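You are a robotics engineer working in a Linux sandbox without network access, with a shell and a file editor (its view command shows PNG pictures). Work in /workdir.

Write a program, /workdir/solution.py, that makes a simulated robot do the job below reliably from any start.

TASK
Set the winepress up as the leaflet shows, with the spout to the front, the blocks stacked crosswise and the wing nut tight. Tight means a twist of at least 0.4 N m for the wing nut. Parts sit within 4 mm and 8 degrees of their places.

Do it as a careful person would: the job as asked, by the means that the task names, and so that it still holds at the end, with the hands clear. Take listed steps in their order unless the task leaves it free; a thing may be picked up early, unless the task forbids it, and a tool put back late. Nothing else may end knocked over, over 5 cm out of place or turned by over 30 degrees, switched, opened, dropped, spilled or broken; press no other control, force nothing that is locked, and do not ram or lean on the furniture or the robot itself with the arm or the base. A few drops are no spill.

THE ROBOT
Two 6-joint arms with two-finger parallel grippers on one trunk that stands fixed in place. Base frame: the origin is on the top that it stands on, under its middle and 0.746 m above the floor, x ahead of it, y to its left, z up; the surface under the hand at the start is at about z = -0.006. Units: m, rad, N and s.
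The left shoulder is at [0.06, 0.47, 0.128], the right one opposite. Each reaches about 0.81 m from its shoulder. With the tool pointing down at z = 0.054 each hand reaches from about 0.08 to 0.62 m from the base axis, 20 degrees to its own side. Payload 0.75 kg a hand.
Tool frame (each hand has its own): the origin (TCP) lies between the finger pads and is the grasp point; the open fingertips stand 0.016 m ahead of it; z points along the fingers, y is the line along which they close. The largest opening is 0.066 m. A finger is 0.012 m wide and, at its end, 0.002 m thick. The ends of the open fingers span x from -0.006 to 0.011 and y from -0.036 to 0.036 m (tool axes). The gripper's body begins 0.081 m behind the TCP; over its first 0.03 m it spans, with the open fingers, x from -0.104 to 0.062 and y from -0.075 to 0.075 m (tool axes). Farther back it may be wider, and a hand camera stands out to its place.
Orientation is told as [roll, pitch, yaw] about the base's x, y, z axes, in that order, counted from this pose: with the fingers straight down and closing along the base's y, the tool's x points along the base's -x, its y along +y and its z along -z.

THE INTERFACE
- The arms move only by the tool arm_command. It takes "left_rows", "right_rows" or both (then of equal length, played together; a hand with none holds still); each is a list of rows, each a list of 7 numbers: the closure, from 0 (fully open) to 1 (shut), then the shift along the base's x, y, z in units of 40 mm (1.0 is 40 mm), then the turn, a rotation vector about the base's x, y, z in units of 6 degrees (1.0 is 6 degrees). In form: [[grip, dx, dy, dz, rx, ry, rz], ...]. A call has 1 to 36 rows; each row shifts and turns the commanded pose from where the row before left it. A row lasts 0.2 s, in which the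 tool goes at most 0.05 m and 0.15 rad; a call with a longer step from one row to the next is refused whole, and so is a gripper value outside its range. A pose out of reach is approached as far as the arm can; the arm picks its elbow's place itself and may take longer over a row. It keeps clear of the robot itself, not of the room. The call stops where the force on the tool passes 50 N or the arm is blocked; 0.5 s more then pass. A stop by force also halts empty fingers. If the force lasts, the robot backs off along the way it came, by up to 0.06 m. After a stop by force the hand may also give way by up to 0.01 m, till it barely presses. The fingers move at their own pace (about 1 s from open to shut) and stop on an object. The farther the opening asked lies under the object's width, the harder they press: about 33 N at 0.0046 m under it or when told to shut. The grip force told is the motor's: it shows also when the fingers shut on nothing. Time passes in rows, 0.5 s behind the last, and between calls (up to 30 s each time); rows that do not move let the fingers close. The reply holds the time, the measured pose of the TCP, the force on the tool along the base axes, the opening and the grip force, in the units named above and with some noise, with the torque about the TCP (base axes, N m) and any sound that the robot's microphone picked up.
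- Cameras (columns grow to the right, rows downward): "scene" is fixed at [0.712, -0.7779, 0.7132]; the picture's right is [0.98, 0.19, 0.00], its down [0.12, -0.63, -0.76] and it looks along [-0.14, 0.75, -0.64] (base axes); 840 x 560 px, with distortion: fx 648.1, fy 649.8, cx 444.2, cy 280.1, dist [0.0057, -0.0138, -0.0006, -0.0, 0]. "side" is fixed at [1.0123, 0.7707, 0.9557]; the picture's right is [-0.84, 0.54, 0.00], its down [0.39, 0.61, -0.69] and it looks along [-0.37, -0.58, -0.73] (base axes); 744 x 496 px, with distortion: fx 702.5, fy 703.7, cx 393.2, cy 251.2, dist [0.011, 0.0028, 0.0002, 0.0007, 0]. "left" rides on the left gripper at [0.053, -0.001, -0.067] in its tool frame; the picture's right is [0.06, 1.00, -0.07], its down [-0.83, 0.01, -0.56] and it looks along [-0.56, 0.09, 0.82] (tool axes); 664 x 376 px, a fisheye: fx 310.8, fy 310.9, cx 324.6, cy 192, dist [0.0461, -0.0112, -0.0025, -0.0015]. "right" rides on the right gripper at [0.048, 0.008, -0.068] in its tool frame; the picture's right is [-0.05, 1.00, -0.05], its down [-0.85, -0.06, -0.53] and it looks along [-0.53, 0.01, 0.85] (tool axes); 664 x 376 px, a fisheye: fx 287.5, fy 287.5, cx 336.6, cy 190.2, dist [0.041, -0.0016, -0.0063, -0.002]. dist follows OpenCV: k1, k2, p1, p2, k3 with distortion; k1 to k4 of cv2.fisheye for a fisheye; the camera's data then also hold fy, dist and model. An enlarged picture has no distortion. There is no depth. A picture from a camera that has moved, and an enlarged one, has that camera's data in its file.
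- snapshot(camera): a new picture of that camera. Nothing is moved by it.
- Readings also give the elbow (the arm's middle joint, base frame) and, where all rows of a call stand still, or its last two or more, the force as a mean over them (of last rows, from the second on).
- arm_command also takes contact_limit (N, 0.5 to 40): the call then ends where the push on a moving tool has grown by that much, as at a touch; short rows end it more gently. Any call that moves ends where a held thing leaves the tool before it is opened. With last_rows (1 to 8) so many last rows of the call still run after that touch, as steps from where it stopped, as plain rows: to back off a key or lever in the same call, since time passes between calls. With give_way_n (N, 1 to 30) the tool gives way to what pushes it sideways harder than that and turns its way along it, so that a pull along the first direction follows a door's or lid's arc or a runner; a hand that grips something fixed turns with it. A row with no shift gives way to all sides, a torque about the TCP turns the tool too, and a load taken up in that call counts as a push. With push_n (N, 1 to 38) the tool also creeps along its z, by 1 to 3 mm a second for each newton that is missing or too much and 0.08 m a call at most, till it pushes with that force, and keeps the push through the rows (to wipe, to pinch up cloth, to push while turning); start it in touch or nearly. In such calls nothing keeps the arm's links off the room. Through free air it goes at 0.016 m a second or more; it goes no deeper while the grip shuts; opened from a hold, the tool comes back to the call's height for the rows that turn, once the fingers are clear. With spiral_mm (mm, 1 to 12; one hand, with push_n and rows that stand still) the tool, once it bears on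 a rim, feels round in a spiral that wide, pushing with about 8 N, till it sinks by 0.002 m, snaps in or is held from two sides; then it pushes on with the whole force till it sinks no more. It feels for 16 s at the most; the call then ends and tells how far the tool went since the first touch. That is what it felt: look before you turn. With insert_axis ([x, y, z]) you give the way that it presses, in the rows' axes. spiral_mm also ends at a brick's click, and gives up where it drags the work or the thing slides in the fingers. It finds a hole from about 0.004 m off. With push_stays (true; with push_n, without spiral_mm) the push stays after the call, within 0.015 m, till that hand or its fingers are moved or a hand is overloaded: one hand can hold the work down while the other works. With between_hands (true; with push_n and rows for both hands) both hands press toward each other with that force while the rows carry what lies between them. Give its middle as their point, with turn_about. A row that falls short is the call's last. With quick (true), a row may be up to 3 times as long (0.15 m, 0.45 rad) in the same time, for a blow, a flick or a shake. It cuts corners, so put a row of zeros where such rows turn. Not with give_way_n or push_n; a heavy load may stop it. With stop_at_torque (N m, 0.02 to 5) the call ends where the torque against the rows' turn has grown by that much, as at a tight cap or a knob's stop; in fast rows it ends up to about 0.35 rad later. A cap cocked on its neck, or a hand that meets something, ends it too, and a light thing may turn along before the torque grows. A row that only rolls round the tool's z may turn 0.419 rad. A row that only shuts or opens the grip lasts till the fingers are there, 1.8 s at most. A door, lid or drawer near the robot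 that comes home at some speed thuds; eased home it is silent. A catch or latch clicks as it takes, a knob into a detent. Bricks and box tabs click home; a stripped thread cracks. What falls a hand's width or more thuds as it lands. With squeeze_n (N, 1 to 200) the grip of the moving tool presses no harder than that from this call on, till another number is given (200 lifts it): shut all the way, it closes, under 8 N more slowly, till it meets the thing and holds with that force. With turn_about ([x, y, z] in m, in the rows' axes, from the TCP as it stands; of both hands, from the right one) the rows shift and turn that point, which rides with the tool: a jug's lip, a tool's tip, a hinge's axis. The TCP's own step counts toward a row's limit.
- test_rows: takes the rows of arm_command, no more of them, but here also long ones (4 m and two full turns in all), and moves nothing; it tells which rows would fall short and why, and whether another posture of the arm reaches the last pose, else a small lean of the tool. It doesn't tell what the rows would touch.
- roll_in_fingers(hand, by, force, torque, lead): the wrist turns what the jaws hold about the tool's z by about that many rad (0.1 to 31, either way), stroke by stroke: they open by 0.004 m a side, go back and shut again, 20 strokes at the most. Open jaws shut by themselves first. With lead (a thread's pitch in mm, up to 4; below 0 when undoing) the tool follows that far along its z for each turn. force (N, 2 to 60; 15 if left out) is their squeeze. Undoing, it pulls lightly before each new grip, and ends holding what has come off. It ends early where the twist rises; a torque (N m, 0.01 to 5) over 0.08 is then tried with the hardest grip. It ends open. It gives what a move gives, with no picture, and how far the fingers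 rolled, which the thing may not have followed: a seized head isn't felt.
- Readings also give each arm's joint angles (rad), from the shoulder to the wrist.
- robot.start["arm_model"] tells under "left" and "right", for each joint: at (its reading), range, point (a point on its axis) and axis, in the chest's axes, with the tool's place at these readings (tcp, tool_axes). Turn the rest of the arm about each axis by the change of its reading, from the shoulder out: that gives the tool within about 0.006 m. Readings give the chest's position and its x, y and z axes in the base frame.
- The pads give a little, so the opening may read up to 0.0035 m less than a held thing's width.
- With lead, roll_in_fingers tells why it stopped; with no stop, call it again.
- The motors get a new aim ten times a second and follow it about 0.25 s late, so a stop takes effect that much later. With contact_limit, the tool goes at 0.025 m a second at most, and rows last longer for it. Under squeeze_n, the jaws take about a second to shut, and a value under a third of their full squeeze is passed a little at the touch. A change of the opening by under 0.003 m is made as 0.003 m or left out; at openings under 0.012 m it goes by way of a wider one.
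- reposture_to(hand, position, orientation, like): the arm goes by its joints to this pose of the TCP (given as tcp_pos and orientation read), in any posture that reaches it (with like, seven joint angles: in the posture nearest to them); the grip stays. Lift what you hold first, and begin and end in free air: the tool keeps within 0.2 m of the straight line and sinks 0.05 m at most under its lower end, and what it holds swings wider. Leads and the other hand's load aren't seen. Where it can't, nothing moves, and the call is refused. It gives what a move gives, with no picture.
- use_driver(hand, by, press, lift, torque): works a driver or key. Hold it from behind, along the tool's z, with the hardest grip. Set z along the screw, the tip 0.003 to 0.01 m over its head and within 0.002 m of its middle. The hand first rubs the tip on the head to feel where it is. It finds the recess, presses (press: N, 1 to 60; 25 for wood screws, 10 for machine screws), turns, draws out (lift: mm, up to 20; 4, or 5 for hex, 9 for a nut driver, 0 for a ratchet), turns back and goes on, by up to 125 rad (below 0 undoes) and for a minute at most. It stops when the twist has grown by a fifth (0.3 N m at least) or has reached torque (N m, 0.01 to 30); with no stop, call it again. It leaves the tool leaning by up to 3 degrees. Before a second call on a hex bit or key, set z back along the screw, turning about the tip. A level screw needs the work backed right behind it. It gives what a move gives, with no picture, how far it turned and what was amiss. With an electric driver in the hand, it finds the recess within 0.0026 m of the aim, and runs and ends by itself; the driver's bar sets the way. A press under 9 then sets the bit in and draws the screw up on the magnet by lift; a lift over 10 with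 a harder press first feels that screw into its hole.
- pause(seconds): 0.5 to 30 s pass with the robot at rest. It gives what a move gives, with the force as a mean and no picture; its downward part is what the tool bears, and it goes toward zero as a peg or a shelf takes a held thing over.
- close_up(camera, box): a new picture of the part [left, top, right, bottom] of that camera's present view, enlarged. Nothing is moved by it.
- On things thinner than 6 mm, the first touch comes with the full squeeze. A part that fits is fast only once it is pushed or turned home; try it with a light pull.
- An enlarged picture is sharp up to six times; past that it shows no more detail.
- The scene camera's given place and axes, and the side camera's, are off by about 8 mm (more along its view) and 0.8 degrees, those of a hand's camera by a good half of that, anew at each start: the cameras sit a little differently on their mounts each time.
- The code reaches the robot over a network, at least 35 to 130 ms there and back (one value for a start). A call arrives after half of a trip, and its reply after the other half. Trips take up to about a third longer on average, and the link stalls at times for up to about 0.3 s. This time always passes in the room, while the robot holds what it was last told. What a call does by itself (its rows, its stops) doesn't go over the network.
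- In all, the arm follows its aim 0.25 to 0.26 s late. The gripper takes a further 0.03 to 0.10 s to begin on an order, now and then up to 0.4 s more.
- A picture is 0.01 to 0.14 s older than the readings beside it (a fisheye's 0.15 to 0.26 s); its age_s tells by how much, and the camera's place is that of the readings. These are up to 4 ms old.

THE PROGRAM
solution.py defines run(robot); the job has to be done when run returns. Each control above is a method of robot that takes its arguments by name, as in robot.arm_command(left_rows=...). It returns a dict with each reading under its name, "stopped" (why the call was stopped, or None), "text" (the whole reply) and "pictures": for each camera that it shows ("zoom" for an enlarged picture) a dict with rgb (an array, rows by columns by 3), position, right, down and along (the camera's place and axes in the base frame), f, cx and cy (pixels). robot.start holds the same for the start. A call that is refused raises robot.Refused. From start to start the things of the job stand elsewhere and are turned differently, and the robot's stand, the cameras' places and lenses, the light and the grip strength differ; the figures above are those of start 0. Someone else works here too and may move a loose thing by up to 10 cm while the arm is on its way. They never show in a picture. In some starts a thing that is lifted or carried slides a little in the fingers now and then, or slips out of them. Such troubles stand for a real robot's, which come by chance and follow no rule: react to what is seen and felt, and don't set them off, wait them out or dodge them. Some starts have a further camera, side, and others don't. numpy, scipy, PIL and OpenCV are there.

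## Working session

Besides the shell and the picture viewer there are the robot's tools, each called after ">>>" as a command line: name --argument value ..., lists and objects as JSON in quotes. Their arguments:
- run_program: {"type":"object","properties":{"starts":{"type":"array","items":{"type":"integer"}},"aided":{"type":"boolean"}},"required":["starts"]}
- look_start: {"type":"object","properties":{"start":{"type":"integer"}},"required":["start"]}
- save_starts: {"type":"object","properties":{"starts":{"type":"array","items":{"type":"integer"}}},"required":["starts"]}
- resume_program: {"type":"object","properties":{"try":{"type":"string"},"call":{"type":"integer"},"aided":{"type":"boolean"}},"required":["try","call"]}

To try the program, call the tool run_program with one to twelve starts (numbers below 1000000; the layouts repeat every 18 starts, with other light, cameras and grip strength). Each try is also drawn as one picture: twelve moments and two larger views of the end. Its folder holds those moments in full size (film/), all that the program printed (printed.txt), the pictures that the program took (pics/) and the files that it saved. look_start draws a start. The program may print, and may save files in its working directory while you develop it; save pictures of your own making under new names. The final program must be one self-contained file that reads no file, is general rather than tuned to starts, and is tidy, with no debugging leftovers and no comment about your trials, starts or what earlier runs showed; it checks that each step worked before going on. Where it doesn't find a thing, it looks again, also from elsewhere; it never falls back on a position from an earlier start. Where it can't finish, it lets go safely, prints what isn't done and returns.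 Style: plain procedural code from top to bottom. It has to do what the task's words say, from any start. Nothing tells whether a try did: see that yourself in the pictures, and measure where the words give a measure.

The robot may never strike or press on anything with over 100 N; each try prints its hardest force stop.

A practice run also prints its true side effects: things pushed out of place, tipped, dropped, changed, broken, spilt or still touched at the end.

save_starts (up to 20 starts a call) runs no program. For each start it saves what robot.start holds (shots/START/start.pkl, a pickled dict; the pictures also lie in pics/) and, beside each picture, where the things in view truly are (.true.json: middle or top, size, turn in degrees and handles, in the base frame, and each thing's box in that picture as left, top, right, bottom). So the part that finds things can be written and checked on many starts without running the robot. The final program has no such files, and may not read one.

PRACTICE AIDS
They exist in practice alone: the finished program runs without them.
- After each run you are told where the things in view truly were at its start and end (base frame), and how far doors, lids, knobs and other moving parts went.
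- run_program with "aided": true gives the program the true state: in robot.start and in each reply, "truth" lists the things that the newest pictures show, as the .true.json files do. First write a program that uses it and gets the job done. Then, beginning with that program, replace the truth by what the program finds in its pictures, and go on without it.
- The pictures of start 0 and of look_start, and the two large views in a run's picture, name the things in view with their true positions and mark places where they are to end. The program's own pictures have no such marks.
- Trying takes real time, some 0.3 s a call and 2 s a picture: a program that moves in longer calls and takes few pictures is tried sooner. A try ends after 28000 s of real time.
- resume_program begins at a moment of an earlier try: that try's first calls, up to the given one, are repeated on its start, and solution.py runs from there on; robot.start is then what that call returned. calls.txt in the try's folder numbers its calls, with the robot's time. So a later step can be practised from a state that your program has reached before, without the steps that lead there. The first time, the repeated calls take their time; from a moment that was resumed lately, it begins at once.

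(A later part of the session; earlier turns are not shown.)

>>> run_program --starts '[72,73,90,91]' --aided true

```text
start 72: the program ran to its end; ended at 1313 s after 764 calls; force stops 0; side effects: none; picture: runs/043_start72/film.png
truly, at the start (base frame, m): winepress stand middle [0.538, -0.009, 0.104], turned 5.0 degrees; juice pan middle [0.444, -0.222, 0.018], turned 35.0 degrees; pulp basket middle [0.449, 0.2, 0.04], turned -92.0 degrees; half moon board middle [0.401, -0.367, 0.019], turned 171.0 degrees; half moon board middle [0.49, -0.36, 0.019], turned 34.0 degrees; press block middle [0.582, 0.139, 0.014], turned 179.0 degrees; press block middle [0.57, 0.207, 0.014], turned -11.0 degrees; press block middle [0.596, 0.25, 0.014], turned -4.0 degrees; press block middle [0.591, 0.343, 0.014], turned 160.0 degrees; pressure plate middle [0.563, 0.425, 0.012], turned 142.0 degrees; wing nut middle [0.608, -0.147, 0.021], turned -43.0 degrees; yellow t-shirt middle [0.455, 0.736, 0.026], its own corners (two of the hem, then the upper outer ends) [[0.535, 0.738, -0.005], [0.462, 0.732, -0.005], [0.409, 0.836, -0.005], [0.508, 0.658, -0.005]], the middle of its top edge [0.372, 0.761, -0.001], 21% lying open; winepress leaflet middle [0.221, 0.088, 0.126], turned 84.0 degrees; winepress work board middle [0.508, -0.005, -0.001], turned 88.0 degrees
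truly, at the end (base frame, m): winepress stand middle [0.462, 0.032, 0.104], turned -7.0 degrees; juice pan middle [0.459, 0.003, 0.049], turned -7.0 degrees; pulp basket middle [0.461, 0.015, 0.075], turned 173.0 degrees; half moon board middle [0.483, 0.012, 0.107], turned -7.0 degrees; half moon board middle [0.439, 0.018, 0.107], turned 173.0 degrees; press block middle [0.463, 0.034, 0.13], turned 173.0 degrees; press block middle [0.458, -0.007, 0.13], turned 173.0 degrees; press block middle [0.481, 0.011, 0.148], turned -97.0 degrees; press block middle [0.44, 0.016, 0.148], turned 83.0 degrees; pressure plate middle [0.461, 0.014, 0.168], turned 14.0 degrees; wing nut middle [0.46, 0.014, 0.195], turned -22.0 degrees; winepress leaflet middle [0.221, 0.088, 0.126], turned 84.0 degrees; winepress work board middle [0.507, -0.003, -0.001], turned 88.0 degrees
The winepress is set up, and its wing nut took 0.59 N m.

start 73: the program ran to its end; ended at 1450 s after 872 calls; force stops 0; side effects: none; picture: runs/043_start73/film.png
truly, at the start (base frame, m): winepress stand middle [0.458, 0.004, 0.111], turned 95.0 degrees; juice pan middle [0.473, -0.166, 0.023], turned -61.0 degrees; pulp basket middle [0.432, 0.199, 0.046], turned -62.0 degrees; half moon board middle [0.449, -0.406, 0.019], turned -4.0 degrees; half moon board middle [0.533, -0.329, 0.024], turned 44.0 degrees; press block middle [0.576, 0.19, 0.02], turned -166.0 degrees; press block middle [0.548, 0.223, 0.02], turned 14.0 degrees; press block middle [0.538, 0.297, 0.02], turned 13.0 degrees; press block middle [0.555, 0.365, 0.02], turned 23.0 degrees; pressure plate middle [0.379, 0.353, 0.021], turned 72.0 degrees; wing nut middle [0.6, -0.121, 0.026],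 turned 135.0 degrees; winepress leaflet middle [0.21, -0.077, 0.132], turned 98.0 degrees; winepress work board middle [0.505, 0.026, 0.005], turned 93.0 degrees
truly, at the end (base frame, m): winepress stand middle [0.452, 0.017, 0.111], turned 93.0 degrees; juice pan middle [0.482, 0.018, 0.055], turned 93.0 degrees; pulp basket middle [0.47, 0.018, 0.081], turned -87.0 degrees; half moon board middle [0.47, 0.04, 0.114], turned 93.0 degrees; half moon board middle [0.471, -0.006, 0.113], turned -88.0 degrees; press block middle [0.451, 0.016, 0.137], turned 86.0 degrees; press block middle [0.492, 0.017, 0.137], turned -89.0 degrees; press block middle [0.47, 0.036, 0.156], turned 0.0 degrees; press block middle [0.469, -0.004, 0.156], turned 0.0 degrees; pressure plate middle [0.471, 0.018, 0.176], turned -35.0 degrees; wing nut middle [0.47, 0.018, 0.202], turned -142.0 degrees; winepress leaflet middle [0.21, -0.077, 0.132], turned 98.0 degrees; winepress work board middle [0.506, 0.026, 0.005], turned 93.0 degrees
Mishap: the moon is not where it was.
Mishap: the nut is not where it was.
The winepress is set up, and its wing nut took 0.77 N m.

start 90: the program ran to its end; ended at 1480 s after 854 calls; force stops 0; side effects: none; picture: runs/043_start90/film.png
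truly, at the start (base frame, m): winepress stand middle [0.538, -0.009, 0.104], turned 5.0 degrees; juice pan middle [0.444, -0.222, 0.018], turned 35.0 degrees; pulp basket middle [0.449, 0.2, 0.04], turned -92.0 degrees; half moon board middle [0.401, -0.367, 0.019], turned 171.0 degrees; half moon board middle [0.49, -0.36, 0.019], turned 34.0 degrees; press block middle [0.582, 0.139, 0.014], turned 179.0 degrees; press block middle [0.57, 0.207, 0.014], turned -11.0 degrees; press block middle [0.596, 0.249, 0.014], turned -4.0 degrees; press block middle [0.591, 0.343, 0.014], turned 160.0 degrees; pressure plate middle [0.563, 0.424, 0.012], turned 142.0 degrees; wing nut middle [0.608, -0.147, 0.021], turned -43.0 degrees; yellow t-shirt middle [0.456, 0.736, 0.026], its own corners (two of the hem, then the upper outer ends) [[0.535, 0.738, -0.005], [0.462, 0.732, -0.005], [0.41, 0.836, -0.005], [0.508, 0.657, -0.005]], the middle of its top edge [0.373, 0.761, -0.001], 21% lying open; winepress leaflet middle [0.221, 0.088, 0.126], turned 84.0 degrees; winepress work board middle [0.508, -0.005, -0.001], turned 88.0 degrees
truly, at the end (base frame, m): winepress stand middle [0.496, 0.047, 0.104], turned -7.0 degrees; juice pan middle [0.492, 0.018, 0.049], turned -8.0 degrees; pulp basket middle [0.495, 0.03, 0.075], turned 171.0 degrees; half moon board middle [0.516, 0.026, 0.107], turned -9.0 degrees; half moon board middle [0.473, 0.034, 0.107], turned 171.0 degrees; press block middle [0.474, 0.03, 0.148], turned 83.0 degrees; press block middle [0.496, 0.048, 0.13], turned -7.0 degrees; press block middle [0.491, 0.009, 0.13], turned 173.0 degrees; press block middle [0.514, 0.025, 0.148], turned -97.0 degrees; pressure plate middle [0.495, 0.03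, 0.168], turned 60.0 degrees; wing nut middle [0.494, 0.029, 0.195], turned -36.0 degrees; winepress leaflet middle [0.221, 0.088, 0.126], turned 84.0 degrees; winepress work board middle [0.508, -0.004, -0.001], turned 88.0 degrees
The winepress is set up, and its wing nut took 0.65 N m.

start 91: the program ran to its end; ended at 1115 s after 670 calls; force stops 0; side effects: none; picture: runs/043_start91/film.png
truly, at the start (base frame, m): winepress stand middle [0.458, 0.004, 0.111], turned 95.0 degrees; juice pan middle [0.473, -0.166, 0.023], turned -61.0 degrees; pulp basket middle [0.432, 0.199, 0.046], turned -62.0 degrees; half moon board middle [0.45, -0.406, 0.019], turned -4.0 degrees; half moon board middle [0.533, -0.329, 0.024], turned 44.0 degrees; press block middle [0.576, 0.19, 0.02], turned -166.0 degrees; press block middle [0.548, 0.223, 0.02], turned 14.0 degrees; press block middle [0.538, 0.297, 0.02], turned 13.0 degrees; press block middle [0.555, 0.365, 0.02], turned 23.0 degrees; pressure plate middle [0.379, 0.353, 0.021], turned 72.0 degrees; wing nut middle [0.6, -0.121, 0.026], turned 135.0 degrees; winepress leaflet middle [0.21, -0.077, 0.132], turned 98.0 degrees; winepress work board middle [0.505, 0.026, 0.005], turned 93.0 degrees
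truly, at the end (base frame, m): winepress stand middle [0.449, 0.015, 0.111], turned 96.0 degrees; juice pan middle [0.48, 0.018, 0.055], turned 96.0 degrees; pulp basket middle [0.468, 0.017, 0.081], turned -85.0 degrees; half moon board middle [0.465, 0.038, 0.114], turned 96.0 degrees; half moon board middle [0.471, -0.007, 0.114], turned -85.0 degrees; press block middle [0.448, 0.013, 0.137], turned 96.0 degrees; press block middle [0.488, 0.018, 0.137], turned -85.0 degrees; press block middle [0.466, 0.036, 0.156], turned 6.0 degrees; press block middle [0.471, -0.004, 0.156], turned -174.0 degrees; pressure plate middle [0.467, 0.018, 0.176], turned -16.0 degrees; wing nut middle [0.575, -0.117, 0.024], turned 83.0 degrees; winepress leaflet middle [0.21, -0.077, 0.132], turned 98.0 degrees; winepress work board middle [0.505, 0.026, 0.005], turned 93.0 degrees
Mishap: the nut is not where it was.
Mishap: out of the left arm's reach.
Mishap: out of the left arm's reach.
Mishap: out of the left arm's reach.
Mishap: out of the left arm's reach.
Mishap: out of the left arm's reach.
Mishap: out of the left arm's reach.
Mishap: out of the left arm's reach.
Mishap: out of the left arm's reach.
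Mishap: out of the left arm's reach.
Giving up: out of the left arm's reach.
Not done: the wing nut in place, the wing nut tight.
```

```bash
cd /workdir && export OMP_NUM_THREADS=1 OPENBLAS_NUM_THREADS=1; cp tmp/final_v1.py solution.py; python3 dev/judge.py 043; python3 dev/errs.py 043; sed -n '/STEP nut/,$p' runs/043_start91/log.txt | grep -v "  look" | cut -c1-200 | head -60
```

```text
043_start72 OK  pa 0.8 ba 1.4 mo 0.8 mo 2.0 lo 1.0 lo 1.3 up 1.3 up 1.0 pl 1.3 nu 0.4 gap 0.6 2233s
043_start73 OK  pa 0.6 ba 0.1 mo 1.6 mo 1.1 lo 1.9/7 lo 2.4/2 up 2.9/3 up 2.4/3 pl 1.1 nu 0.1 gap -0.8 2470s
043_start90 OK  pa 0.7 ba 1.4/2 mo 0.9/2 mo 2.5/2 lo 1.7 lo 0.5 up 2.0 up 2.0 pl 1.3 nu 0.4 gap 0.6 2558s
043_start91 BAD pa 1.0 ba 1.1 mo 1.9 mo 2.0 lo 2.4 lo 1.2 up 2.0 up 2.0 pl 1.1 nu 172.1t130! gap -178.8 1618s
72 1.1/1.1/0.9/0.4 0.9/0.9/1.2/0.2 0.6/0.6/1.2/0.4 0.1/0.1/1.0/0.0
73 1.0/2.4/1.9/1.9 0.4/1.8/2.4/2.4 1.5/1.5/2.9/2.3 0.3/1.2/2.4/1.8
90 0.6/0.8/1.7/1.2 1.2/1.0/0.4/0.4 0.8/0.5/1.9/1.3 0.7/1.7/1.9/1.6
c447 t710 STEP nut
c447 t710 PLAN 18.0 right nut goal
c449 t717   travel left [ 0.4  0.2  4.4 -0.6 -0.2 -0. ]
c451 t721   travel right [ -4.9  -0.8 -12.6  -0.1   0.8   0.2]
c453 t724   shut right 0.0
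c454 t726   glide right [-0.  -0.2 -1.9 -0.1  0.1 -0.2]
c455 t727   glide right [ 1.1 -0.1  3.   0.3 -0.4 -0.1]
c456 t729   glide right [ 1.7 -2.1  2.2  0.1 -0.3 -0.1]
c458 t736   glide right [ 1.1  1.6  4.2  0.1 -0.2  0.1]
c460 t736 TURN nut -35.0
c463 t736 PRINT Mishap: the nut is not where it was.
c463 t736 RECOVER
c465 t743   travel left [ 2.7 -1.6 -3.4  1.   0.1 -0.5]
c467 t747   travel left [-0.9 -0.4  4.  -0.8  0.1  0. ]
c469 t750   travel right [ 6.   1.3 18.6 -0.6 -1.3  0.6]
c472 t756   travel right [-3.6 -0.9  4.7  0.7  0.1  0.2]
c477 t766   travel left [-0.1  2.7 -1.7  0.4  0.1 -0. ]
c479 t769   travel left [ 0.8  1.1  2.  -0.8 -0.2  0.3]
c481 t771   travel right [ 0.6 -0.3 -3.4 -0.2  0.2  0. ]
c483 t774   travel right [-0.3 -0.9  1.7  0.5 -0.3 -0.2]
c487 t774 PRINT Mishap: out of the left arm's reach.
c487 t774 RECOVER
c488 t786   travel left [ 0.9 -1.6 -6.5  1.4  0.5 -0.3]
c490 t789   travel left [-1.   0.3  4.5 -0.8 -0.4 -0. ]
c492 t793   travel right [ 0.9  2.6 -2.2 -1.  -0.3 -0.1]
c494 t797   travel right [-1.9 -0.1  1.3  0.5  0.5  0.1]
c499 t806   travel left [ 1.2 -0.5 -2.2  0.4  0.4 -0.1]
c501 t810   travel left [-2.1  0.3  3.6 -0.5 -0.1  0.1]
c503 t812   travel right [-0.3  0.6 -4.  -0.3 -0.1  0.2]
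c505 t815   travel right [-1.3 -1.3  5.9  0.8 -0.2 -0. ]
c509 t815 PRINT Mishap: out of the left arm's reach.
c509 t815 RECOVER
c510 t826   travel left [ 1.3  0.4 -5.   1.3  0.2 -0.1]
c512 t830   travel left [-0.3 -1.4  3.1 -0.7 -0.3 -0.4]
c514 t834   travel right [ 1.5  0.5 -4.5 -1.   0.3  0. ]
c516 t837   travel right [ 0.5  3.6 -0.1  0.3 -0.1  0.2]
c521 t846   travel left [-3.  -0.4 -1.2  0.2 -0.   0.2]
c523 t850   travel left [ 3.5  0.1  2.7 -0.5 -0.3 -0.2]
c525 t852   travel right [-0.6 -2.2 -4.4  0.   0.2  0.4]
c527 t855   travel right [-0.3  2.5  5.7  0.7 -0.1 -0.1]
c531 t855 PRINT Mishap: out of the left arm's reach.
c531 t855 RECOVER
c532 t867   travel left [ 0.6 -0.7 -6.5  0.8  0.4 -0.1]
c534 t870   travel left [-1.3  1.7  1.1 -0.2  0.2 -0.1]
c536 t874   travel right [-0.  -1.  -5.3 -1.   0.   0.1]
c538 t877   travel right [-1.1  0.1  5.7  0.7 -0.  -0.3]
c543 t887   travel left [-1.   0.4 -2.   0.5  0.5  0.1]
c545 t890   travel left [ 0.3  0.3  1.1 -0.3  0.3  0. ]
c547 t893   travel right [ 1.3 -1.6 -3.3 -0.3  0.3  0. ]
c549 t896   travel right [ 0.3  0.8  1.8  0.6 -0.1  0.2]
c553 t896 PRINT Mishap: out of the left arm's reach.
c553 t896 RECOVER
c554 t907   travel left [-0.7  0.3 -7.5  1.2  0.6 -0. ]
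c556 t911   travel left [ 0.1 -3.7  2.8 -0.6 -0.1 -0. ]
c558 t915   travel right [ 1.2  1.4 -6.2 -1.  -0.1 -0.1]
c560 t918   travel right [-2.3 -0.8  5.2  0.4  0.1  0. ]
c565 t928   travel left [ 0.1  0.1 -3.8  0.3  0.3 -0. ]
c567 t931   travel left [-1.7  0.8  2.8 -0.6 -0.1 -0.2]
c569 t934   travel right [ 0.4 -0.3 -3.3 -0.1  0.1 -0.1]
c571 t937   travel right [-0.7 -1.1  1.7  0.5 -0.2 -0.2]Traceback (most recent call last):
  File "/workdir/dev/errs.py", line 16, in <module>
    ct=[int(l.split()[0][1:]) for l in L if 'STEP tighten' in l][0]
       ~~~~~~~~~~~~~~~~~~~~~~~~~~~~~~~~~~~~~~~~~~~~~~~~~~~~~~~~~^^^
IndexError: list index out of range
```

```bash
cd /workdir && grep "SITS\|WIND\|MISPLACED\|JUMP\|PRINT" runs/043_start73/log.txt | sed 's/\[(0[^]]*\]//g' | cut -c1-260
```

```text
c112 t201 SITS True pan [ 1.  -0.5  0.1 -0.   0.1  0.3] | pan true [-0.3 -0.9 31.8] y0 t0 err [-0.3 -0.1  0.4] y0 t0
c112 t201 SITS True pan [ 1.  -0.5  0.1 -0.   0.1  0.3] | pan true [-0.3 -0.9 31.8] y0 t0 err [-0.3 -0.1  0.4] y0 t0
c154 t259 SITS True basket [ 0.2 -0.4  0.2  0.1 -0.  -0.6] | basket true [-0.8  1.  35.7] y179 t0 err [ 0.3 -1.1  0.3] y0 t0
c154 t259 SITS True basket [ 0.2 -0.4  0.2  0.1 -0.  -0.6] | basket true [-0.8  1.  35.7] y179 t0 err [ 0.3 -1.1  0.3] y0 t0
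c164 t276 PRINT Mishap: the moon is not where it was.
c179 t293 MISPLACED [] pa(-1,0 y0) ba(-1,1 y179)
c238 t404 SITS True moon 1 [-0.2 -0.4 -0.2 -0.4 -0.1 -0.1] | moon 1 true [-0.9  0.4 89.9] y180 t0 err [ 0.7 -0.2 -0.3] y-0 t0
c238 t404 SITS True moon 1 [-0.2 -0.4 -0.2 -0.4 -0.1 -0.1] | moon 1 true [-0.9  0.4 89.9] y180 t0 err [ 0.7 -0.2 -0.3] y-0 t0
c292 t489 SITS True moon 2 [ 0.3  0.2  0.  -0.5 -0.1  0.2] | moon 2 true [ 0.2  0.5 89.9] y0 t0 err [ 0.1 -0.6 -0.4] y0 t0
c292 t489 SITS True moon 1 [ 0.1 -0.3 -0.2 -0.2 -0.1  0. ] | moon 1 true [-0.9  0.4 89.9] y180 t0 err [ 0.6 -0.4 -0.4] y0 t0
c292 t489 SITS True moon 2 [ 0.3  0.2  0.  -0.5 -0.1  0.2] | moon 2 true [ 0.2  0.5 89.9] y0 t0 err [ 0.1 -0.6 -0.4] y0 t0
c324 t541 SITS True block 3 [ 1.1 -0.2  0.1  0.2 -0.7 -2. ] | block 3 true [ -0.8  20.1 117.6] y-2 t0 err [ 0.4 -0.3  0.5] y-0 t1
c324 t541 SITS True block 3 [ 1.1 -0.2  0.1  0.2 -0.7 -2. ] | block 3 true [ -0.8  20.1 117.6] y-2 t0 err [ 0.4 -0.3  0.5] y-0 t1
c359 t598 SITS True block 4 [ 0.9  0.   0.1  0.  -0.7  0.3] | block 4 true [ -0.1 -21.2 117.6] y180 t0 err [ 0.  -0.3  0.4] y0 t1
c359 t598 SITS True block 3 [ 1.4 -0.3  0.1  0.1 -0.6 -2.1] | block 3 true [ -0.8  20.1 117.6] y-2 t0 err [ 0.3 -0.6  0.4] y-0 t1
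c359 t598 SITS True block 4 [ 0.9  0.   0.1  0.  -0.7  0.3] | block 4 true [ -0.1 -21.2 117.6] y180 t0 err [ 0.  -0.3  0.4] y0 t1
c387 t639 SITS True block 1 [ 0.3 -0.9  0.  -0.5 -0.2  0.1] | block 1 true [ 19.2  -0.1 136.6] y-90 t0 err [ 0.7 -0.1  0.3] y0 t0
c387 t639 SITS True block 1 [ 0.3 -0.9  0.  -0.5 -0.2  0.1] | block 1 true [ 19.2  -0.1 136.6] y-90 t0 err [ 0.7 -0.1  0.3] y0 t0
c425 t697 SITS True block 2 [-0.  -0.1 -0.   0.  -0.1 -0.1] | block 2 true [-21.    0.1 136.6] y-90 t0 err [ 0.1 -0.   0.2] y-0 t0
c425 t697 SITS True block 1 [ 0.6 -1.3  0.1 -0.5 -0.1 -0. ] | block 1 true [ 19.2  -0.1 136.6] y-90 t0 err [ 0.3 -0.3  0.3] y-0 t1
c425 t697 SITS True block 2 [-0.  -0.1 -0.   0.  -0.1 -0.1] | block 2 true [-21.    0.1 136.6] y-90 t0 err [ 0.1 -0.   0.2] y-0 t0
c461 t750 SITS True plate [ 1.1  0.7 -0.3 -0.   0.2  0.4] | plate true [  0.   -1.1 155.2] y-125 t0 err [ 0.6 -0.1  0.3] y-70 t0
c461 t750 SITS True plate [ 1.1  0.7 -0.3 -0.   0.2  0.4] | plate true [  0.   -1.1 155.2] y-125 t0 err [ 0.6 -0.1  0.3] y-70 t0
c477 t777 PRINT Mishap: the nut is not where it was.
c493 t796 MISPLACED [] pa(-1,0 y0) ba(-1,-0 y179) mo(-1,-1 y0) mo(-1,0 y180) bl(-1,-22 y180) bl(-1,19 y-3) bl(-22,0 y-90) bl(19,-0 y-90) pl(0,-1 y-125)
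c530 t860 SITS True nut [ 0.1  0.1  0.6  0.2 -0.2  0.5] | nut true [  0.1  -0.1 187. ] y-30 t0 err [-0.1  0.1 -0. ] y0 t0
c530 t860 SITS True nut [ 0.1  0.1  0.6  0.2 -0.2  0.5] | nut true [  0.1  -0.1 187. ] y-30 t0 err [-0.1  0.1 -0. ] y0 t0
c562 t910 WIND left -4 1 -2 -5 1 1 -0 2 4 -1 -3 3 -1 4 -1 0 gap 8.8 yaw -138  [([0.45, 0.015], 96.0, 0)] pa(-1,0 y0) ba(-1,1 y179) mo(-1,-1 y0) mo(-1,0 y180) bl(-1,-22 y180) bl(-2,19 y-3) bl(-22,0 y-90) bl(19,-0 y-90) pl(0,-1 y-125) nu(0,-0 y125)
c584 t950 WIND left -4 5 4 -2 4 -0 -4 4 -6 -0 7 1 3 0 gap 8.0 yaw 42  [([0.45, 0.015], 96.0, 0)] pa(-1,0 y0) ba(-1,-0 y179) mo(-1,-1 y0) mo(-1,-1 y180) bl(-1,-22 y180) bl(-2,19 y-3) bl(-22,0 y-90) bl(19,-0 y-90) pl(0,-1 y-125) nu(0,-0 y-54)
c606 t990 WIND left -5 2 1 5 0 -2 3 -6 5 2 5 2 3 0 gap 7.3 yaw -133  [([0.45, 0.015], 96.0, 0)] pa(-1,0 y0) ba(-1,-0 y179) mo(-1,-1 y0) mo(-1,-1 y180) bl(-1,-22 y180) bl(-2,19 y-3) bl(-22,0 y-90) bl(19,-1 y-90) pl(0,-1 y-125) nu(0,-0 y131)
c629 t1032 WIND left -4 1 1 5 -1 -3 -6 -1 -5 -4 1 -2 6 4 0 gap 6.4 yaw 37  [([0.45, 0.015], 96.0, 0)] pa(-0,0 y0) ba(-1,-0 y179) mo(-1,-1 y0) mo(-1,-1 y180) bl(-1,-23 y179) bl(-1,18 y-3) bl(-22,0 y-91) bl(19,-1 y-90) pl(0,-1 y-126) nu(0,-0 y-59)
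c651 t1072 WIND left -4 7 -3 0 -4 -3 2 3 5 -2 -5 2 -8 0 gap 5.6 yaw -143  [([0.45, 0.015], 96.0, 0)] pa(-0,0 y0) ba(-1,-0 y179) mo(-1,-2 y-1) mo(-1,-1 y180) bl(-1,-23 y179) bl(-1,18 y-3) bl(-22,0 y-91) bl(19,-1 y-91) pl(0,-1 y-126) nu(0,-0 y121)
c675 t1114 WIND left -7 2 11 -3 -1 -6 -13 1 -4 -4 -4 -1 -1 0 gap 4.8 yaw 40  [([0.451, 0.015], 96.0, 0)] pa(-0,0 y0) ba(-1,1 y179) mo(-1,-1 y-1) mo(-1,0 y180) bl(-1,-22 y179) bl(-1,19 y-3) bl(-22,1 y-91) bl(19,-0 y-91) pl(0,-0 y-126) nu(0,1 y-56)
c697 t1155 WIND left -0 3 -3 2 -8 -8 -7 -4 -5 -4 7 -6 5 0 gap 4.1 yaw -134  [([0.451, 0.015], 96.0, 0)] pa(-0,0 y0) ba(-1,1 y179) mo(-1,-1 y-1) mo(-1,-0 y179) bl(-1,-22 y179) bl(-1,19 y-3) bl(-22,1 y-91) bl(19,-0 y-91) pl(0,-0 y-126) nu(0,1 y129)
c719 t1195 WIND left 1 5 -0 -7 -8 3 -3 0 -3 -2 2 -6 -3 0 gap 3.3 yaw 49  [([0.451, 0.015], 96.0, 0)] pa(-0,0 y0) ba(-1,1 y179) mo(-1,-1 y-1) mo(-1,-0 y179) bl(-1,-22 y179) bl(-1,19 y-3) bl(-22,1 y-91) bl(19,-0 y-91) pl(0,-0 y-126) nu(0,1 y-47)
c742 t1238 WIND left 6 2 7 -5 1 1 8 -7 -1 -1 -1 6 7 -5 0 gap 2.5 yaw -141  [([0.451, 0.015], 96.0, 0)] pa(-0,0 y0) ba(-1,1 y179) mo(-1,-1 y-1) mo(-1,-0 y179) bl(-1,-22 y179) bl(-1,19 y-3) bl(-22,1 y-91) bl(19,-0 y-91) pl(0,-1 y-126) nu(0,1 y122)
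c765 t1279 WIND left -6 -3 2 2 -7 2 -2 0 -5 -2 2 -1 3 0 gap 1.7 yaw 43  [([0.451, 0.015], 96.0, 0)] pa(-0,0 y0) ba(-1,1 y179) mo(-1,-1 y-1) mo(-1,-0 y179) bl(-1,-22 y179) bl(-1,19 y-3) bl(-22,0 y-91) bl(19,-0 y-91) pl(0,-1 y-126) nu(0,1 y-53)
c787 t1320 WIND left 4 9 2 -0 5 5 -7 1 1 -3 -4 6 1 0 gap 0.9 yaw -134  [([0.451, 0.015], 96.0, 0)] pa(-0,0 y0) ba(-1,1 y179) mo(-1,-1 y-1) mo(-1,-0 y179) bl(-1,-22 y179) bl(-1,19 y-3) bl(-22,0 y-91) bl(19,-1 y-91) pl(0,-1 y-126) nu(0,1 y130)
c808 t1359 WIND left 2 -5 -1 -2 5 1 -6 -0 -4 1 4 4 4 0 gap 0.1 yaw 51  [([0.451, 0.015], 96.0, 0)] pa(-0,0 y0) ba(0,1 y179) mo(-1,-1 y-1) mo(-1,-0 y179) bl(-1,-22 y179) bl(-1,19 y-3) bl(-22,0 y-91) bl(19,-1 y-91) pl(0,-1 y-126) nu(0,-0 y-45)
c829 t1397 WIND left 0 2 4 5 -14 -9 -8 -0 -6 -3 14 57 0 gap -0.6 yaw -101  [([0.451, 0.015], 95.0, 0)] pa(0,0 y1) ba(0,-0 y180) mo(-1,-1 y-0) mo(-1,-0 y180) bl(-1,-22 y179) bl(-1,19 y-3) bl(-22,1 y-91) bl(18,-1 y-91) pl(0,-1 y-126) nu(0,-0 y164)
c866 t1442 WIND left 41 53 47 53 55 77 69 75 94 1 gap -0.6 yaw -142  [([0.452, 0.017], 93.0, 0)] pa(-1,0 y0) ba(0,-0 y-180) mo(-1,-1 y0) mo(-1,-0 y179) bl(-2,-22 y178) bl(-1,19 y-7) bl(-22,2 y-93) bl(18,-1 y-93) pl(0,-1 y-128) nu(0,-0 y125)
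c872 t1449 MISPLACED [] pa(-1,0 y0) ba(0,-0 y-180) mo(-1,-1 y0) mo(-1,-0 y179) bl(-2,-22 y178) bl(-1,19 y-7) bl(-22,2 y-93) bl(18,-1 y-93) pl(0,-1 y-128) nu(0,-0 y125)
c872 t1449 PRINT The winepress is set up, and its wing nut took 0.77 N m.
```

```bash
cd /workdir && export OMP_NUM_THREADS=1 OPENBLAS_NUM_THREADS=1; ls runs/043_start91/p04[4-8]*.png | sed 's/.*p0//;s/.png//' | tr '\n' ' '; cat dev/show.py; awk '{c=substr($1,2)+0} c>=447 && c<=488' runs/043_start91/log.txt | grep look | cut -c1-250; sed -n 1,105p src/z_run.py
```

```text
445 446 447 450 452 459 460 461 462 463 466 468 471 473 474 475 476 478 480 482 484 485 486 487 489 exec(open('/workdir/dev/off.py').read())
# show.py [raw] [cols=N] run call call ... run call ...
ims=[]; raw=0; cols=2; w=700
for a in sys.argv[1:]:
    if a in('raw','both'): raw=1+(a=='both')
    elif '=' in a: exec(a)
    elif '_' in a: r=a
    else:
        v=restore(r,int(a)); k=max(1,w/v['rgb'].shape[1])
        if raw: ims.append(v['rgb'][...,::-1])
        if raw!=1: print(r,a,v['camera'],fmt(learn(v))); ims.append(overlay(v,k=k))
sheet(ims,cols,w=w)
c447 t710   look left f-left:64 f+left:76 stand:68 block2:59 block3:60 block4:68 plate:67 | plate true [  1.1  -0.2 155.2] y-112 t0 err [0.4 0.5 0.4] y-68 t0
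c447 t710   look right f-righ:64 stand:70 pan:70 basket:64 moon1:40 moon2:51 block1:70 block2:60 block3:58 block4:61 plate:71 f-left:71 f+left:63 | plate true [  1.1  -0.2 155.2] y-112 t0 err [0.3 0.3 0.3] y-68 t0
c447 t710   look scene stand:74 pan:66 basket:70 moon1:39 moon2:41 block1:63 block2:65 block3:74 block4:57 plate:70 nut:72 f-left:74 f+left:80 | plate true [  1.1  -0.2 155.2] y-112 t0 err [0.3 0.3 0.3] y-68 t0
c450 t717   look left f-left:75 f+left:76 stand:66 pan:54 basket:44 moon1:18 moon2:26 block1:46 block2:42 block3:42 block4:49 plate:66 | plate true [  1.1  -0.2 155.2] y-112 t0 err [0.3 0.3 0.3] y-68 t0
c452 t721   look right f-righ:71 f+righ:65 pan:62 nut:75 stand:62 | plate true [  1.1  -0.2 155.2] y-112 t0 err [0.3 0.3 0.2] y-68 t0
c461 t736   look right f-righ:13 f+righ:21 stand:68 pan:59 basket:68 nut:12 | plate true [  1.1  -0.2 155.2] y-112 t0 err [0.3 0.3 0.2] y-68 t0
c463 t736   look right f-righ:12 f+righ:21 stand:71 pan:58 basket:71 nut:13 | plate true [  1.1  -0.2 155.2] y-112 t0 err [0.3 0.3 0.2] y-68 t0
c463 t736   look scene stand:78 pan:59 basket:78 moon1:44 block2:63 block3:67 block4:53 plate:70 nut:11 f-righ:37 f+righ:54 | plate true [  1.1  -0.2 155.2] y-112 t0 err [0.3 0.3 0.3] y-67 t0
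c476 t743   look left f-left:72 f+left:82 stand:61 pan:48 basket:51 moon1:26 moon2:35 block1:55 block3:38 block4:59 plate:61 | plate true [  1.1  -0.2 155.2] y-112 t0 err [0.3 0.3 0.3] y-67 t0
c476 t747   look left f-left:80 f+left:81 stand:59 pan:59 basket:52 moon2:20 block2:49 | plate true [  1.1  -0.2 155.2] y-112 t0 err [0.3 0.3 0.3] y-67 t0
c476 t752   look right f-righ:78 f+righ:77 stand:62 pan:52 basket:48 moon1:25 moon2:24 block1:56 block2:49 block3:53 block4:52 plate:62 | plate true [  1.1  -0.2 155.2] y-112 t0 err [0.3 0.3 0.3] y-67 t0
c476 t756   look right f-righ:75 f+righ:82 stand:64 pan:64 basket:49 | plate true [  1.1  -0.2 155.2] y-112 t0 err [0.3 0.3 0.3] y-67 t0
c487 t766   look left f-left:82 f+left:79 stand:71 pan:52 basket:48 moon1:26 moon2:38 block1:56 block2:52 block3:53 plate:71 | plate true [  1.1  -0.2 155.2] y-112 t0 err [0.3 0.3 0.3] y-67 t0
c487 t769   look left f-left:79 f+left:81 stand:54 pan:54 | plate true [  1.1  -0.2 155.2] y-112 t0 err [0.3 0.3 0.3] y-67 t0
c487 t771   look right f-righ:77 f+righ:76 stand:66 pan:56 basket:45 moon1:16 block1:55 block2:48 block4:52 plate:38 | plate true [  1.1  -0.2 155.2] y-112 t0 err [0.3 0.3 0.3] y-67 t0
c487 t774   look right f-righ:74 f+righ:81 | plate true [  1.1  -0.2 155.2] y-112 t0 err [0.3 0.3 0.3] y-67 t0
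# ---------------------------------------------------------------- the job

# For each round of looking: how far ahead and how far to its own side each hand goes.
OVERVIEWS = (((0.39, 0.17), (0.39, 0.42)), ((0.42, 0.29), (0.41, 0.54)), ((0.35, 0.1), (0.33, 0.35)))
JOB = {"pan": "the pan", "basket": "the basket", "moon": "the half moons", "lower": "the lower blocks",
       "upper": "the upper blocks", "plate": "the plate", "nut": "the wing nut"}


def overviews(spots):
    """Pictures of the board from above, taken by the free hands."""
    views = []
    for hand in HANDS:
        for ahead, aside in spots:
            pose = frame((ahead, np.sign(SHOULDER[hand][1]) * aside, 0.28)) @ pointing(0, 4 * DEG)
            if not held(hand) and arms_apart(hand, joints_for(hand, pose)[None], read_joints(other(hand))) > 0.05:
                travel(hand, pose)
                open_to(hand, FULL_OPENING)
                views.append(picture(hand))
    return views


def find_things(near, far):
    """Finds what is missing. The things that show best from far serve to tell where the near pictures were taken."""
    present, first = state["reply"], not known(["stand"])
    for what in ("stand", "basket", "pan", "block") if first else ():
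        discover(what, far, 0.55)
    for view in near:
        note(view["reply"])
        learn(view)
    for name in known(PARTS) if first else ():
        del state["belief"][name]
    for what in SEARCHES:
        discover(what, near + far, SURE_MATCH)
    note(present)


def survey():
    """Looks over the table, from other places each round, until all things are found."""
    for spots in OVERVIEWS:
        if len(known()) == len(THINGS):
            return
        near = overviews(spots)
        far = list(filter(None, [picture("scene", np.array([0.5, aside, 0.02]), 0.22) for aside in (-0.3, 0, 0.3)]))
        find_things(near, far)
        if known(["stand"]) and len(known(THINGS[:2])) < 2:
            views = [picture("scene")] + near
            for hand in HANDS:
                stand_by(hand, [tool(other(hand))])
                views.append(picture(hand))
            present = state["reply"]
            find_board(views[1:] + far)
            find_leaflet(views)
            note(present)
    for name in THINGS[2::-1]:
        if not known([name]):
            raise Trouble(f"the {name} is not to be found")


def find_front():
    """Turns the stand's axes so that the FRONT label lies along -y. Where two gaps have no label, it is in the third."""
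    seen = [np.full(3, np.nan)]
    for swing in (0, 15, 30):
        for hand in HANDS:
            stand_by(hand, [tool(other(hand))], swing * DEG)
        views = filter(None, [picture(camera, middle_of("stand"), 0.12) for camera in (*HANDS, "scene")])
        views = [view for view in views if learn(view).get("stand", 0) >= GOOD_MATCH]
        check_places(HANDS[0])
        check_turn("stand", views)
        seen += [paleness(view) for view in views]
        pale = np.ma.median(np.ma.masked_invalid(seen), 0).filled(1.35)
        if pale.max() - np.median(pale) > 0.12:
            state["belief"]["stand"] = place("stand") @ about(Z, pale.argmax() * 120 * DEG)
            return
    raise Trouble("the stand's front does not show")


def let_fall(name):
    """Supposes that a part which has left the fingers lies on whatever was below it."""
    hand_over(name, None)
    tree = obstacles(name, "stand")
    while clearance(apply(place(name), skin(name)), tree, 0.003).min() > 0.0015:
        state["belief"][name] = raised(place(name), -0.0015)
    loosen([name], JUMP, middle_of(name))


def recover():
    """After a mishap: shuns the last grip, frees the hands, and finds what is no longer where it was."""
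    state["tried"] += state["tried"][-1:]
    for hand in HANDS:
        name = held(hand)
        if name and holds(hand, name):
            continue
        if name:
            let_fall(name)
        if state["closure"][hand] == 1:
            open_to(hand, reading(hand, "finger_gap") + 0.012)
        if least_room(hand, read_joints(hand)[None], FULL_OPENING, obstacles())[0] < 0.006:
            back_off(hand)
        if name and not sees(name, hand, other(hand), "scene"):
            del state["belief"][name]
    survey()
    if state["seats"] and "nut" not in stack():
        unseat(misplaced())
```

```bash
cd /workdir && export OMP_NUM_THREADS=1 OPENBLAS_NUM_THREADS=1; python3 dev/show.py raw cols=3 w=520 043_start91 452 459 460 473 475 480 ; python3 - <<'E'
exec(open('/workdir/dev/off.py').read())
np.set_printoptions(precision=3,suppress=True,linewidth=200)
for c in (447,452,459,460,475):
    t=pickle.load(open(f'runs/043_start91/p{c:04d}.pkl','rb'))['truth']; print(c,[(x['centre'],x['yaw'],x['tilt'],x['size']) for x in t if x['name']=='wing nut'])
for c,kw,r,h in rows('043_start91'):
    if 451<=c<=458: print(c,len(kw['right_rows']),r['right_tcp_pos'],r['right_orientation'],r['right_ft_force'],[v for k,v in r.items() if 'sound' in k])
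E
grep -n "def best_plan" -B95 -A45 src/f_plan.py
```

```text
447 [([0.6, -0.12, 0.026], 135.0, 0, [0.085, 0.028, 0.032])]
452 [([0.6, -0.12, 0.026], 135.0, 0, [0.085, 0.028, 0.032])]
459 [([0.575, -0.117, 0.024], 83.0, 130, [0.085, 0.028, 0.032])]
460 [([0.575, -0.117, 0.024], 83.0, 130, [0.085, 0.028, 0.032])]
475 [([0.575, -0.117, 0.024], 83.0, 130, [0.085, 0.028, 0.032])]
451 16 [0.6023, -0.1472, 0.0884] [0.028, -0.686, 0.558] [-15.8, -7.6, 1.6] []
453 3 [0.6037, -0.1469, 0.0899] [0.021, -0.693, 0.564] [-15.4, -9.0, -0.7] []
454 7 [0.6327, -0.1312, 0.069] [0.019, -0.694, 0.56] [-19.2, -10.6, 0.3] []
455 6 [0.6341, -0.1314, 0.0459] [0.019, -0.705, 0.558] [2.8, 2.0, 6.1] []
456 4 [0.6346, -0.1334, 0.0451] [0.017, -0.703, 0.56] [7.1, 3.2, 6.7] []
457 23 [0.5934, -0.1625, 0.0449] [0.016, -0.694, 0.56] [-15.3, -7.2, 1.7] []
458 9 [0.5692, -0.176, 0.108] [0.018, -0.698, 0.564] [16.1, 9.0, -2.7] []
79-    result = []
80-    for hand, side in zip(HANDS, (1, -1)):
81-        centres, radii = body(hand, joints_for(hand, poses), 0.04)
82-        result.append(np.minimum((side * centres[..., 1] - radii).min(-1), side * (poses @ frame(PAD))[..., 1, 3]) > 0.017 * spare)
83-    return np.stack(result, -2)
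84-
85-
86-def grip_crowding(name, pose, hand, tools, rise, tree):
87-    """The crowding of tool poses by the other things, on the way in and up too, and by the gripped thing at its pose."""
88-    ways = [tools, *np.linspace(poised(tools), backed_off(tools), 3), *[raised(tools, height) for height in np.arange(rise, 0, -0.05)]]
89-    ways = joints_for(hand, np.array(ways))
90-    by_others = np.max([crowding(hand, way, opening_for(name), tree) for way in ways], 0)
91-    total = by_others + 0.5 * crowding(hand, ways[0], opening_for(name), cKDTree(apply(pose, skin(name))))
92-    return total + np.clip(total - 1, 0, 3)
93-
94-
95-def level_poses(name, spots):
96-    """Upright poses of a part over each of these spots, turned every way."""
97-    return (frame(spots)[:, None] @ about(Z, np.arange(0, 360, 30) * DEG) @ frame(-skin(name).mean(0) * [1, 1, 0])).reshape(-1, 4, 4)
98-
99-
100-def free_poses(name, tree):
101-    """Poses on the board at which a part can be put down to be gripped anew."""
102-    grid = np.array([(x, y, 0) for x in np.linspace(-0.33, 0.33, 13) for y in (-0.11, -0.04, 0.04, 0.11)])
103-    spots = np.vstack([apply(place("board"), grid), [*middle_of(name)[:2], place("board")[2, 3]]])
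104-    poses = level_poses(name, spots[over_board(spots, 0.04) & (tree.query(spots + 0.01 * Z)[0] > 0.03)])
105-    return poses[np.isinf(tree.query(apply(poses, skin(name)[:150]), distance_upper_bound=0.015)[0]).all(1)]
106-
107-
108-def likeness(poses, pose):
109-    return np.exp(-(((poses - pose) / [0.4, 0.4, 0.4, 0.03]) ** 2).sum((-1, -2)))
110-
111-
112-def cheapest_way(costs, starts, arrived, aloft):
113-    """The (pose, hand, grip) of each taking and leaving on the cheapest way, and the cost of going on from each taking."""
114-    onward = np.where(arrived[:, None], 0, np.full(costs.shape[:2], np.inf))
115-    for _ in range(3):
116-        leaving = (costs + (costs + onward[..., None]).min(0)).min(2)
117-        leaving = np.where(aloft[:, None], leaving[:, ::-1], leaving.min(1, keepdims=True))
118-        onward[~starts & ~arrived] = leaving[~starts & ~arrived]
119-    ahead = costs + onward[..., None]
120-    total, stops = costs + ahead.min(0), []
121-    at = total[starts].min((1, 2)).argmin()
122-    while total[at].min() < 25 and not arrived[at]:
123-        hand = 1 - stops[-1][1] if stops and aloft[at] else total[at].min(1).argmin()
124-        grip = total[at, hand].argmin()
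125-        stops += [(at, hand, grip), (ahead[:, hand, grip].argmin(), hand, grip)]
126-        at = stops[-1][0]
127-    return stops, total
128-
129-
130-def plan(name, goals, regrips):
131-    """The first leg of the cheapest way to bring a part to one of its goals, which are given in the stand's axes.
132-
133-    Gives the cost, the hand, the grip, the pose to bring the part to, and the goal if that pose is one. With regrips,
134-    it may be put down or passed to the other hand. Crowding is dear to work out, so it is added along the best way only.
135-    """
136-    holder, tree, (level, grip_costs) = carrier(name), obstacles(name), grips(name)
137-    leans = np.array([0, -10, 10, -20, 20] if kind(name) in ("moon", "block") and not holder else [0]) * DEG
138-    groups = [[place(name)] * len(leans), [place("stand") @ goal for goal in goals]]
139-    groups += [level_poses(name, [MEETING_POINT]), free_poses(name, tree)] if regrips else []
140-    poses, group = np.concatenate(groups), np.repeat(range(len(groups)), [len(members) for members in groups])
141-    starts, arrived, aloft = group == 0, group == 1, (group == 2) | (group == 0) & bool(holder)
142-    tools, spare = poses[:, None] @ level, np.ones((len(level), 1))
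143-    tools[starts] = [place(name) @ grips(name, lean)[0] for lean in leans]
144-    if holder:
145-        tools[:, 0], grip_costs[0], spare[0] = holding(holder, poses), 0, 0.4
146-    rise, mass = max(hover_height(name, goals[0]), 0.025), state["mass"][kind(name)]
147-    costs = strains(tools, 0, mass, spare)
148-    costs[arrived] = strains(tools[arrived], rise, mass, spare)
149-    costs[aloft] += np.where(on_own_side(tools[aloft], spare[:, 0]), 0, np.inf)
150-    costs[starts] += (leans[:, None, None] / 0.25) ** 2
151-    costs += np.choose(group, [0, 0, 0.8, 1.3 + 1.5 * norm(poses[:, :2, 3] - poses[0, :2, 3])])[:, None, None] + grip_costs / 2
152-    stale, checked = np.zeros(costs.shape), np.zeros(costs.shape, bool)
153-    for hand, pose, grip in state["tried"]:
154-        stale[:, HANDS.index(hand)] += 1.5 * likeness(poses, pose)[:, None] * likeness(tools, pose @ grip)
155-    costs += np.minimum(stale, 8)
156-    if holder:
157-        kept = 0, HANDS.index(holder), 0
158-        costs[kept[:2] if norm(middle_of(name) - skin(name).mean(0) * Z - MEETING_POINT) < 0.02 else 0] = np.inf
159-        costs[kept], checked[kept] = 0, True
160-    while True:
161-        stops, total = cheapest_way(costs, starts, arrived, aloft)
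162-        if not stops:
163-            return np.inf, None, None, None, None
164-        if all(checked[stop] for stop in stops):
165-            (at, hand, grip), to = stops[0], stops[1][0]
166-            return total[stops[0]], HANDS[hand], inverse(poses[at]) @ tools[at, grip], poses[to], goals[to - len(leans)] if arrived[to] else None
167-        for at, hand, grip in [stop for stop in stops if not checked[stop]]:
168-            likely = np.argsort(np.where(checked[at, hand], np.inf, total[at, hand]))[:12]
169-            batch = np.unique([grip, *likely[np.isfinite(total[at, hand, likely]) & ~checked[at, hand, likely]]])
170-            costs[at, hand, batch] += grip_crowding(name, poses[at], HANDS[hand], tools[at, batch], rise if arrived[at] else 0.025, tree)
171-            checked[at, hand, batch] = True
172-
173-
174:def best_plan(name, goals):
175-    direct = plan(name, goals, False)
176-    return direct if direct[0] < 2.6 else plan(name, goals, True)
177-
178-
179-def places(step):
180-    """The places that the leaflet shows for a step, in the stand's axes: for each one, the poses that are alike."""
181-    def poses(x, y, *turns):
182-        return [frame(np.array([x, y, SEAT[step]]) * scale()) @ about(Z, degrees * DEG) for degrees in turns]
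183-    if step == "pan":
184-        return [poses(0, 0, 0)]
185-    if step == "basket":
186-        return [poses(0, 0, 0, 180)]
187-    if step == "moon":
188-        return [poses(0, 0, 0), poses(0, 0, 180)]
189-    if step == "lower":
190-        return [poses(0, 0.022, 0, 180), poses(0, -0.022, 0, 180)]
191-    if step == "upper":
192-        return [poses(0.022, 0, 90, 270), poses(-0.022, 0, 90, 270)]
193-    return [poses(0, 0, *range(0, 360, 15))]
194-
195-
```

View /workdir/tmp/a.png

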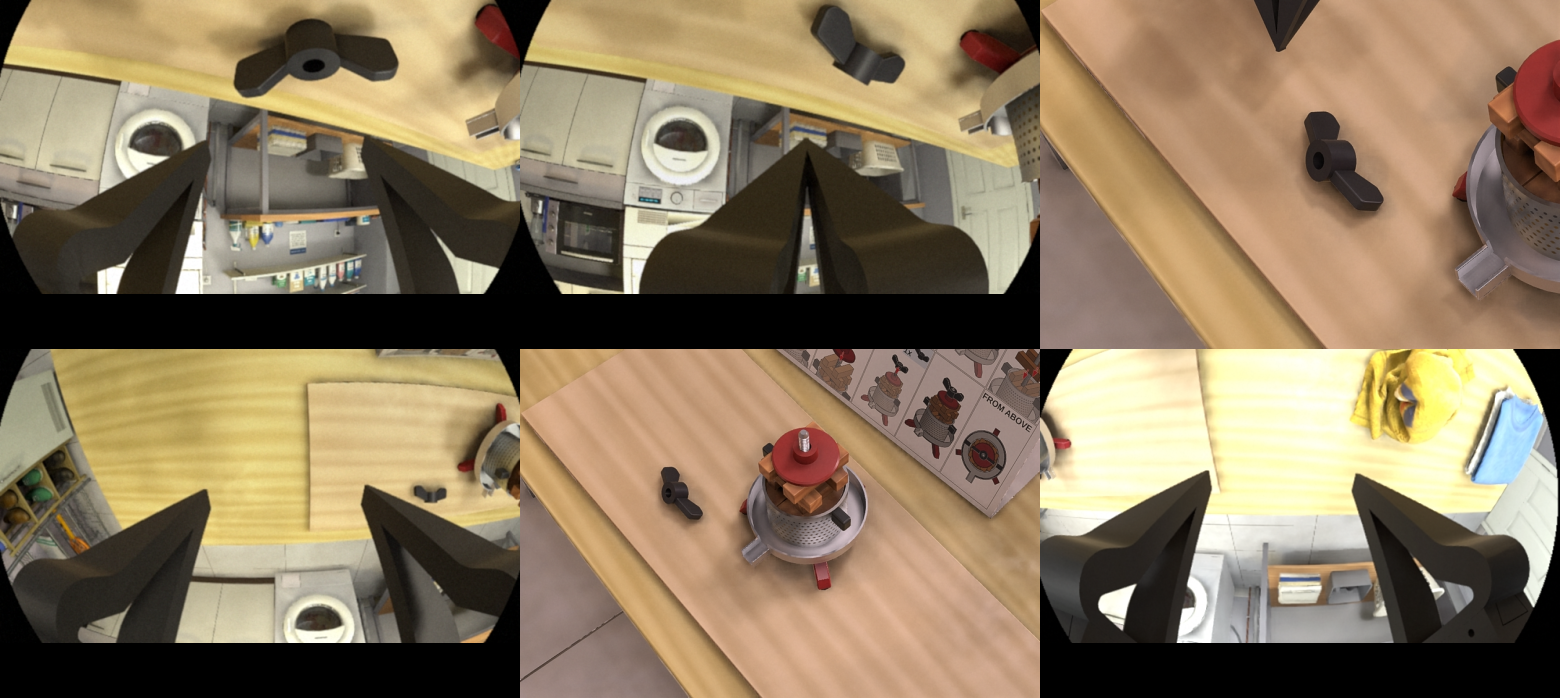

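```bash
cd /workdir && export OMP_NUM_THREADS=1 OPENBLAS_NUM_THREADS=1
cat > tmp/t41.py <<'E'
exec(open('/workdir/dev/off.py').read())
import re
for d in sorted(glob.glob('runs/0[34]*')):
    try: L=open(d+'/log.txt').read().split('\n')
    except: continue
    for i,l in enumerate(L):
        if 'PLAN' in l and 'nut' in l and float(l.split()[3])>4:
            c0=int(l.split()[0][1:]); t=[m for m in L[i:i+25] if 'TURN nut' in m]
            if not t: print(d,l); continue
            c1=int(t[0].split()[0][1:]); o=[]
            for f in sorted(glob.glob(d+'/p0*.pkl')):
                if c0<=int(f[-8:-4])<=c1:
                    o+=[(x['centre'][:2],x['yaw'],x['tilt']) for x in pickle.load(open(f,'rb'))['truth'] or [] if x['name']=='wing nut']
            print(d[5:],l.split()[3],o[0],o[-1],[m.split()[3] for m in L[i+1:] if 'PLAN' in m][:1])
E
python3 tmp/t41.py; for r in runs/038* runs/039* runs/043*; do echo -n "${r:5} "; grep WIND $r/log.txt | tail -3 | sed 's/.*WIND [a-z]* //; s/ gap.*//' | awk '{if($NF==1){$NF="";printf "| %s",$0} else printf "(..%s %s) ",$(NF-2),$(NF-1)}'; echo; done; python3 dev/errs.py 038 039 043_start7 043_start90 | tail -3
```

```text
030_start55 13.8 ([0.6, -0.121], 135.0, 0) ([0.615, -0.139], -23.0, 0) ['0.9']
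030_start55 4.3 ([0.62, -0.135], 13.0, 0) ([0.62, -0.135], 13.0, 0) ['0.5']
030_start56 6.4 ([0.607, -0.092], 97.0, 0) ([0.612, -0.105], 22.0, 0) ['3.4']
038_start66 inf ([0.641, -0.127], 120.0, 0) ([0.638, -0.141], 16.0, 0) ['0.3']
038_start69 inf ([0.654, -0.037], -81.0, 0) ([0.66, -0.049], -152.0, 0) ['2.9']
039_start60 4.7 ([0.586, -0.068], -174.0, 0) ([0.589, -0.082], 112.0, 0) ['6.5']
039_start60 6.5 ([0.589, -0.082], 112.0, 0) ([0.59, -0.097], 27.0, 0) ['1.2']
039_start64 5.3 ([0.632, -0.082], -5.0, 0) ([0.626, -0.077], 41.0, 0) ['4.9']
runs/039_start64 c481 t812 PLAN 4.9 right nut [ 580.1 -213.1    6. ]
runs/039_start64 c496 t840 PLAN 4.2 right nut [ 580.1 -213.1    6. ]
043_start73 21.0 ([0.6, -0.12], 135.0, 0) ([0.6, -0.138], 6.0, 0) ['0.3']
043_start91 18.0 ([0.6, -0.12], 135.0, 0) ([0.575, -0.117], 83.0, 130) []
038_start61 (..1 -3) (..16 56) | 32 42 58 80 74 89 
038_start63 (..6 12) (..11 20) | 17 26 31 40 42 38 54 26 60 72 96 
038_start66 | 2 -0 -3 -2 -0 2 -5 -0 0 2 4 (..18 27) | -3 19 20 31 40 47 56 61 68 83 
038_start67 (..1 1) (..10 29) | 1 27 38 52 57 71 64 70 82 
038_start69 (..5 -0) (..19 22) | -2 19 22 34 46 50 49 64 35 
038_start70 (..-2 1) (..16 36) | -9 29 53 49 52 70 79 92 
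039_start60 (..-1 1) (..12 41) | 26 22 31 33 43 44 44 60 55 80 
039_start62 (..-1 5) (..12 20) | 27 36 32 44 46 52 61 82 
039_start64 (..6 2) (..14 31) | 30 25 28 39 49 35 45 55 58 
039_start65 (..4 0) (..15 29) | 5 22 36 40 54 76 72 101 
039_start68 (..-4 6) (..20 33) | -1 34 45 44 61 24 48 60 71 36 
039_start71 (..-1 3) (..7 22) | -6 22 32 36 41 48 57 62 60 73 82 
043_start72 (..2 9) (..2 23) | 21 19 19 28 24 41 43 39 59 43 64 
043_start73 (..4 4) (..14 57) | 41 53 47 53 55 77 69 75 94 
043_start90 (..4 59) | 8 24 39 22 44 52 | -5 31 60 75 48 65 
043_start91 
mean [-0.1 -0.1  0.1] [-0.1 -0.2 -0.3] [-0.4 -0.2 -0.3] [-0.2 -0.2 -0.1]
sd [0.9 0.8 0.4] [1.  0.9 0.4] [1.1 1.1 0.4] [0.9 0.9 0.2]
true-belief [0.6 0.6 0.4]
```

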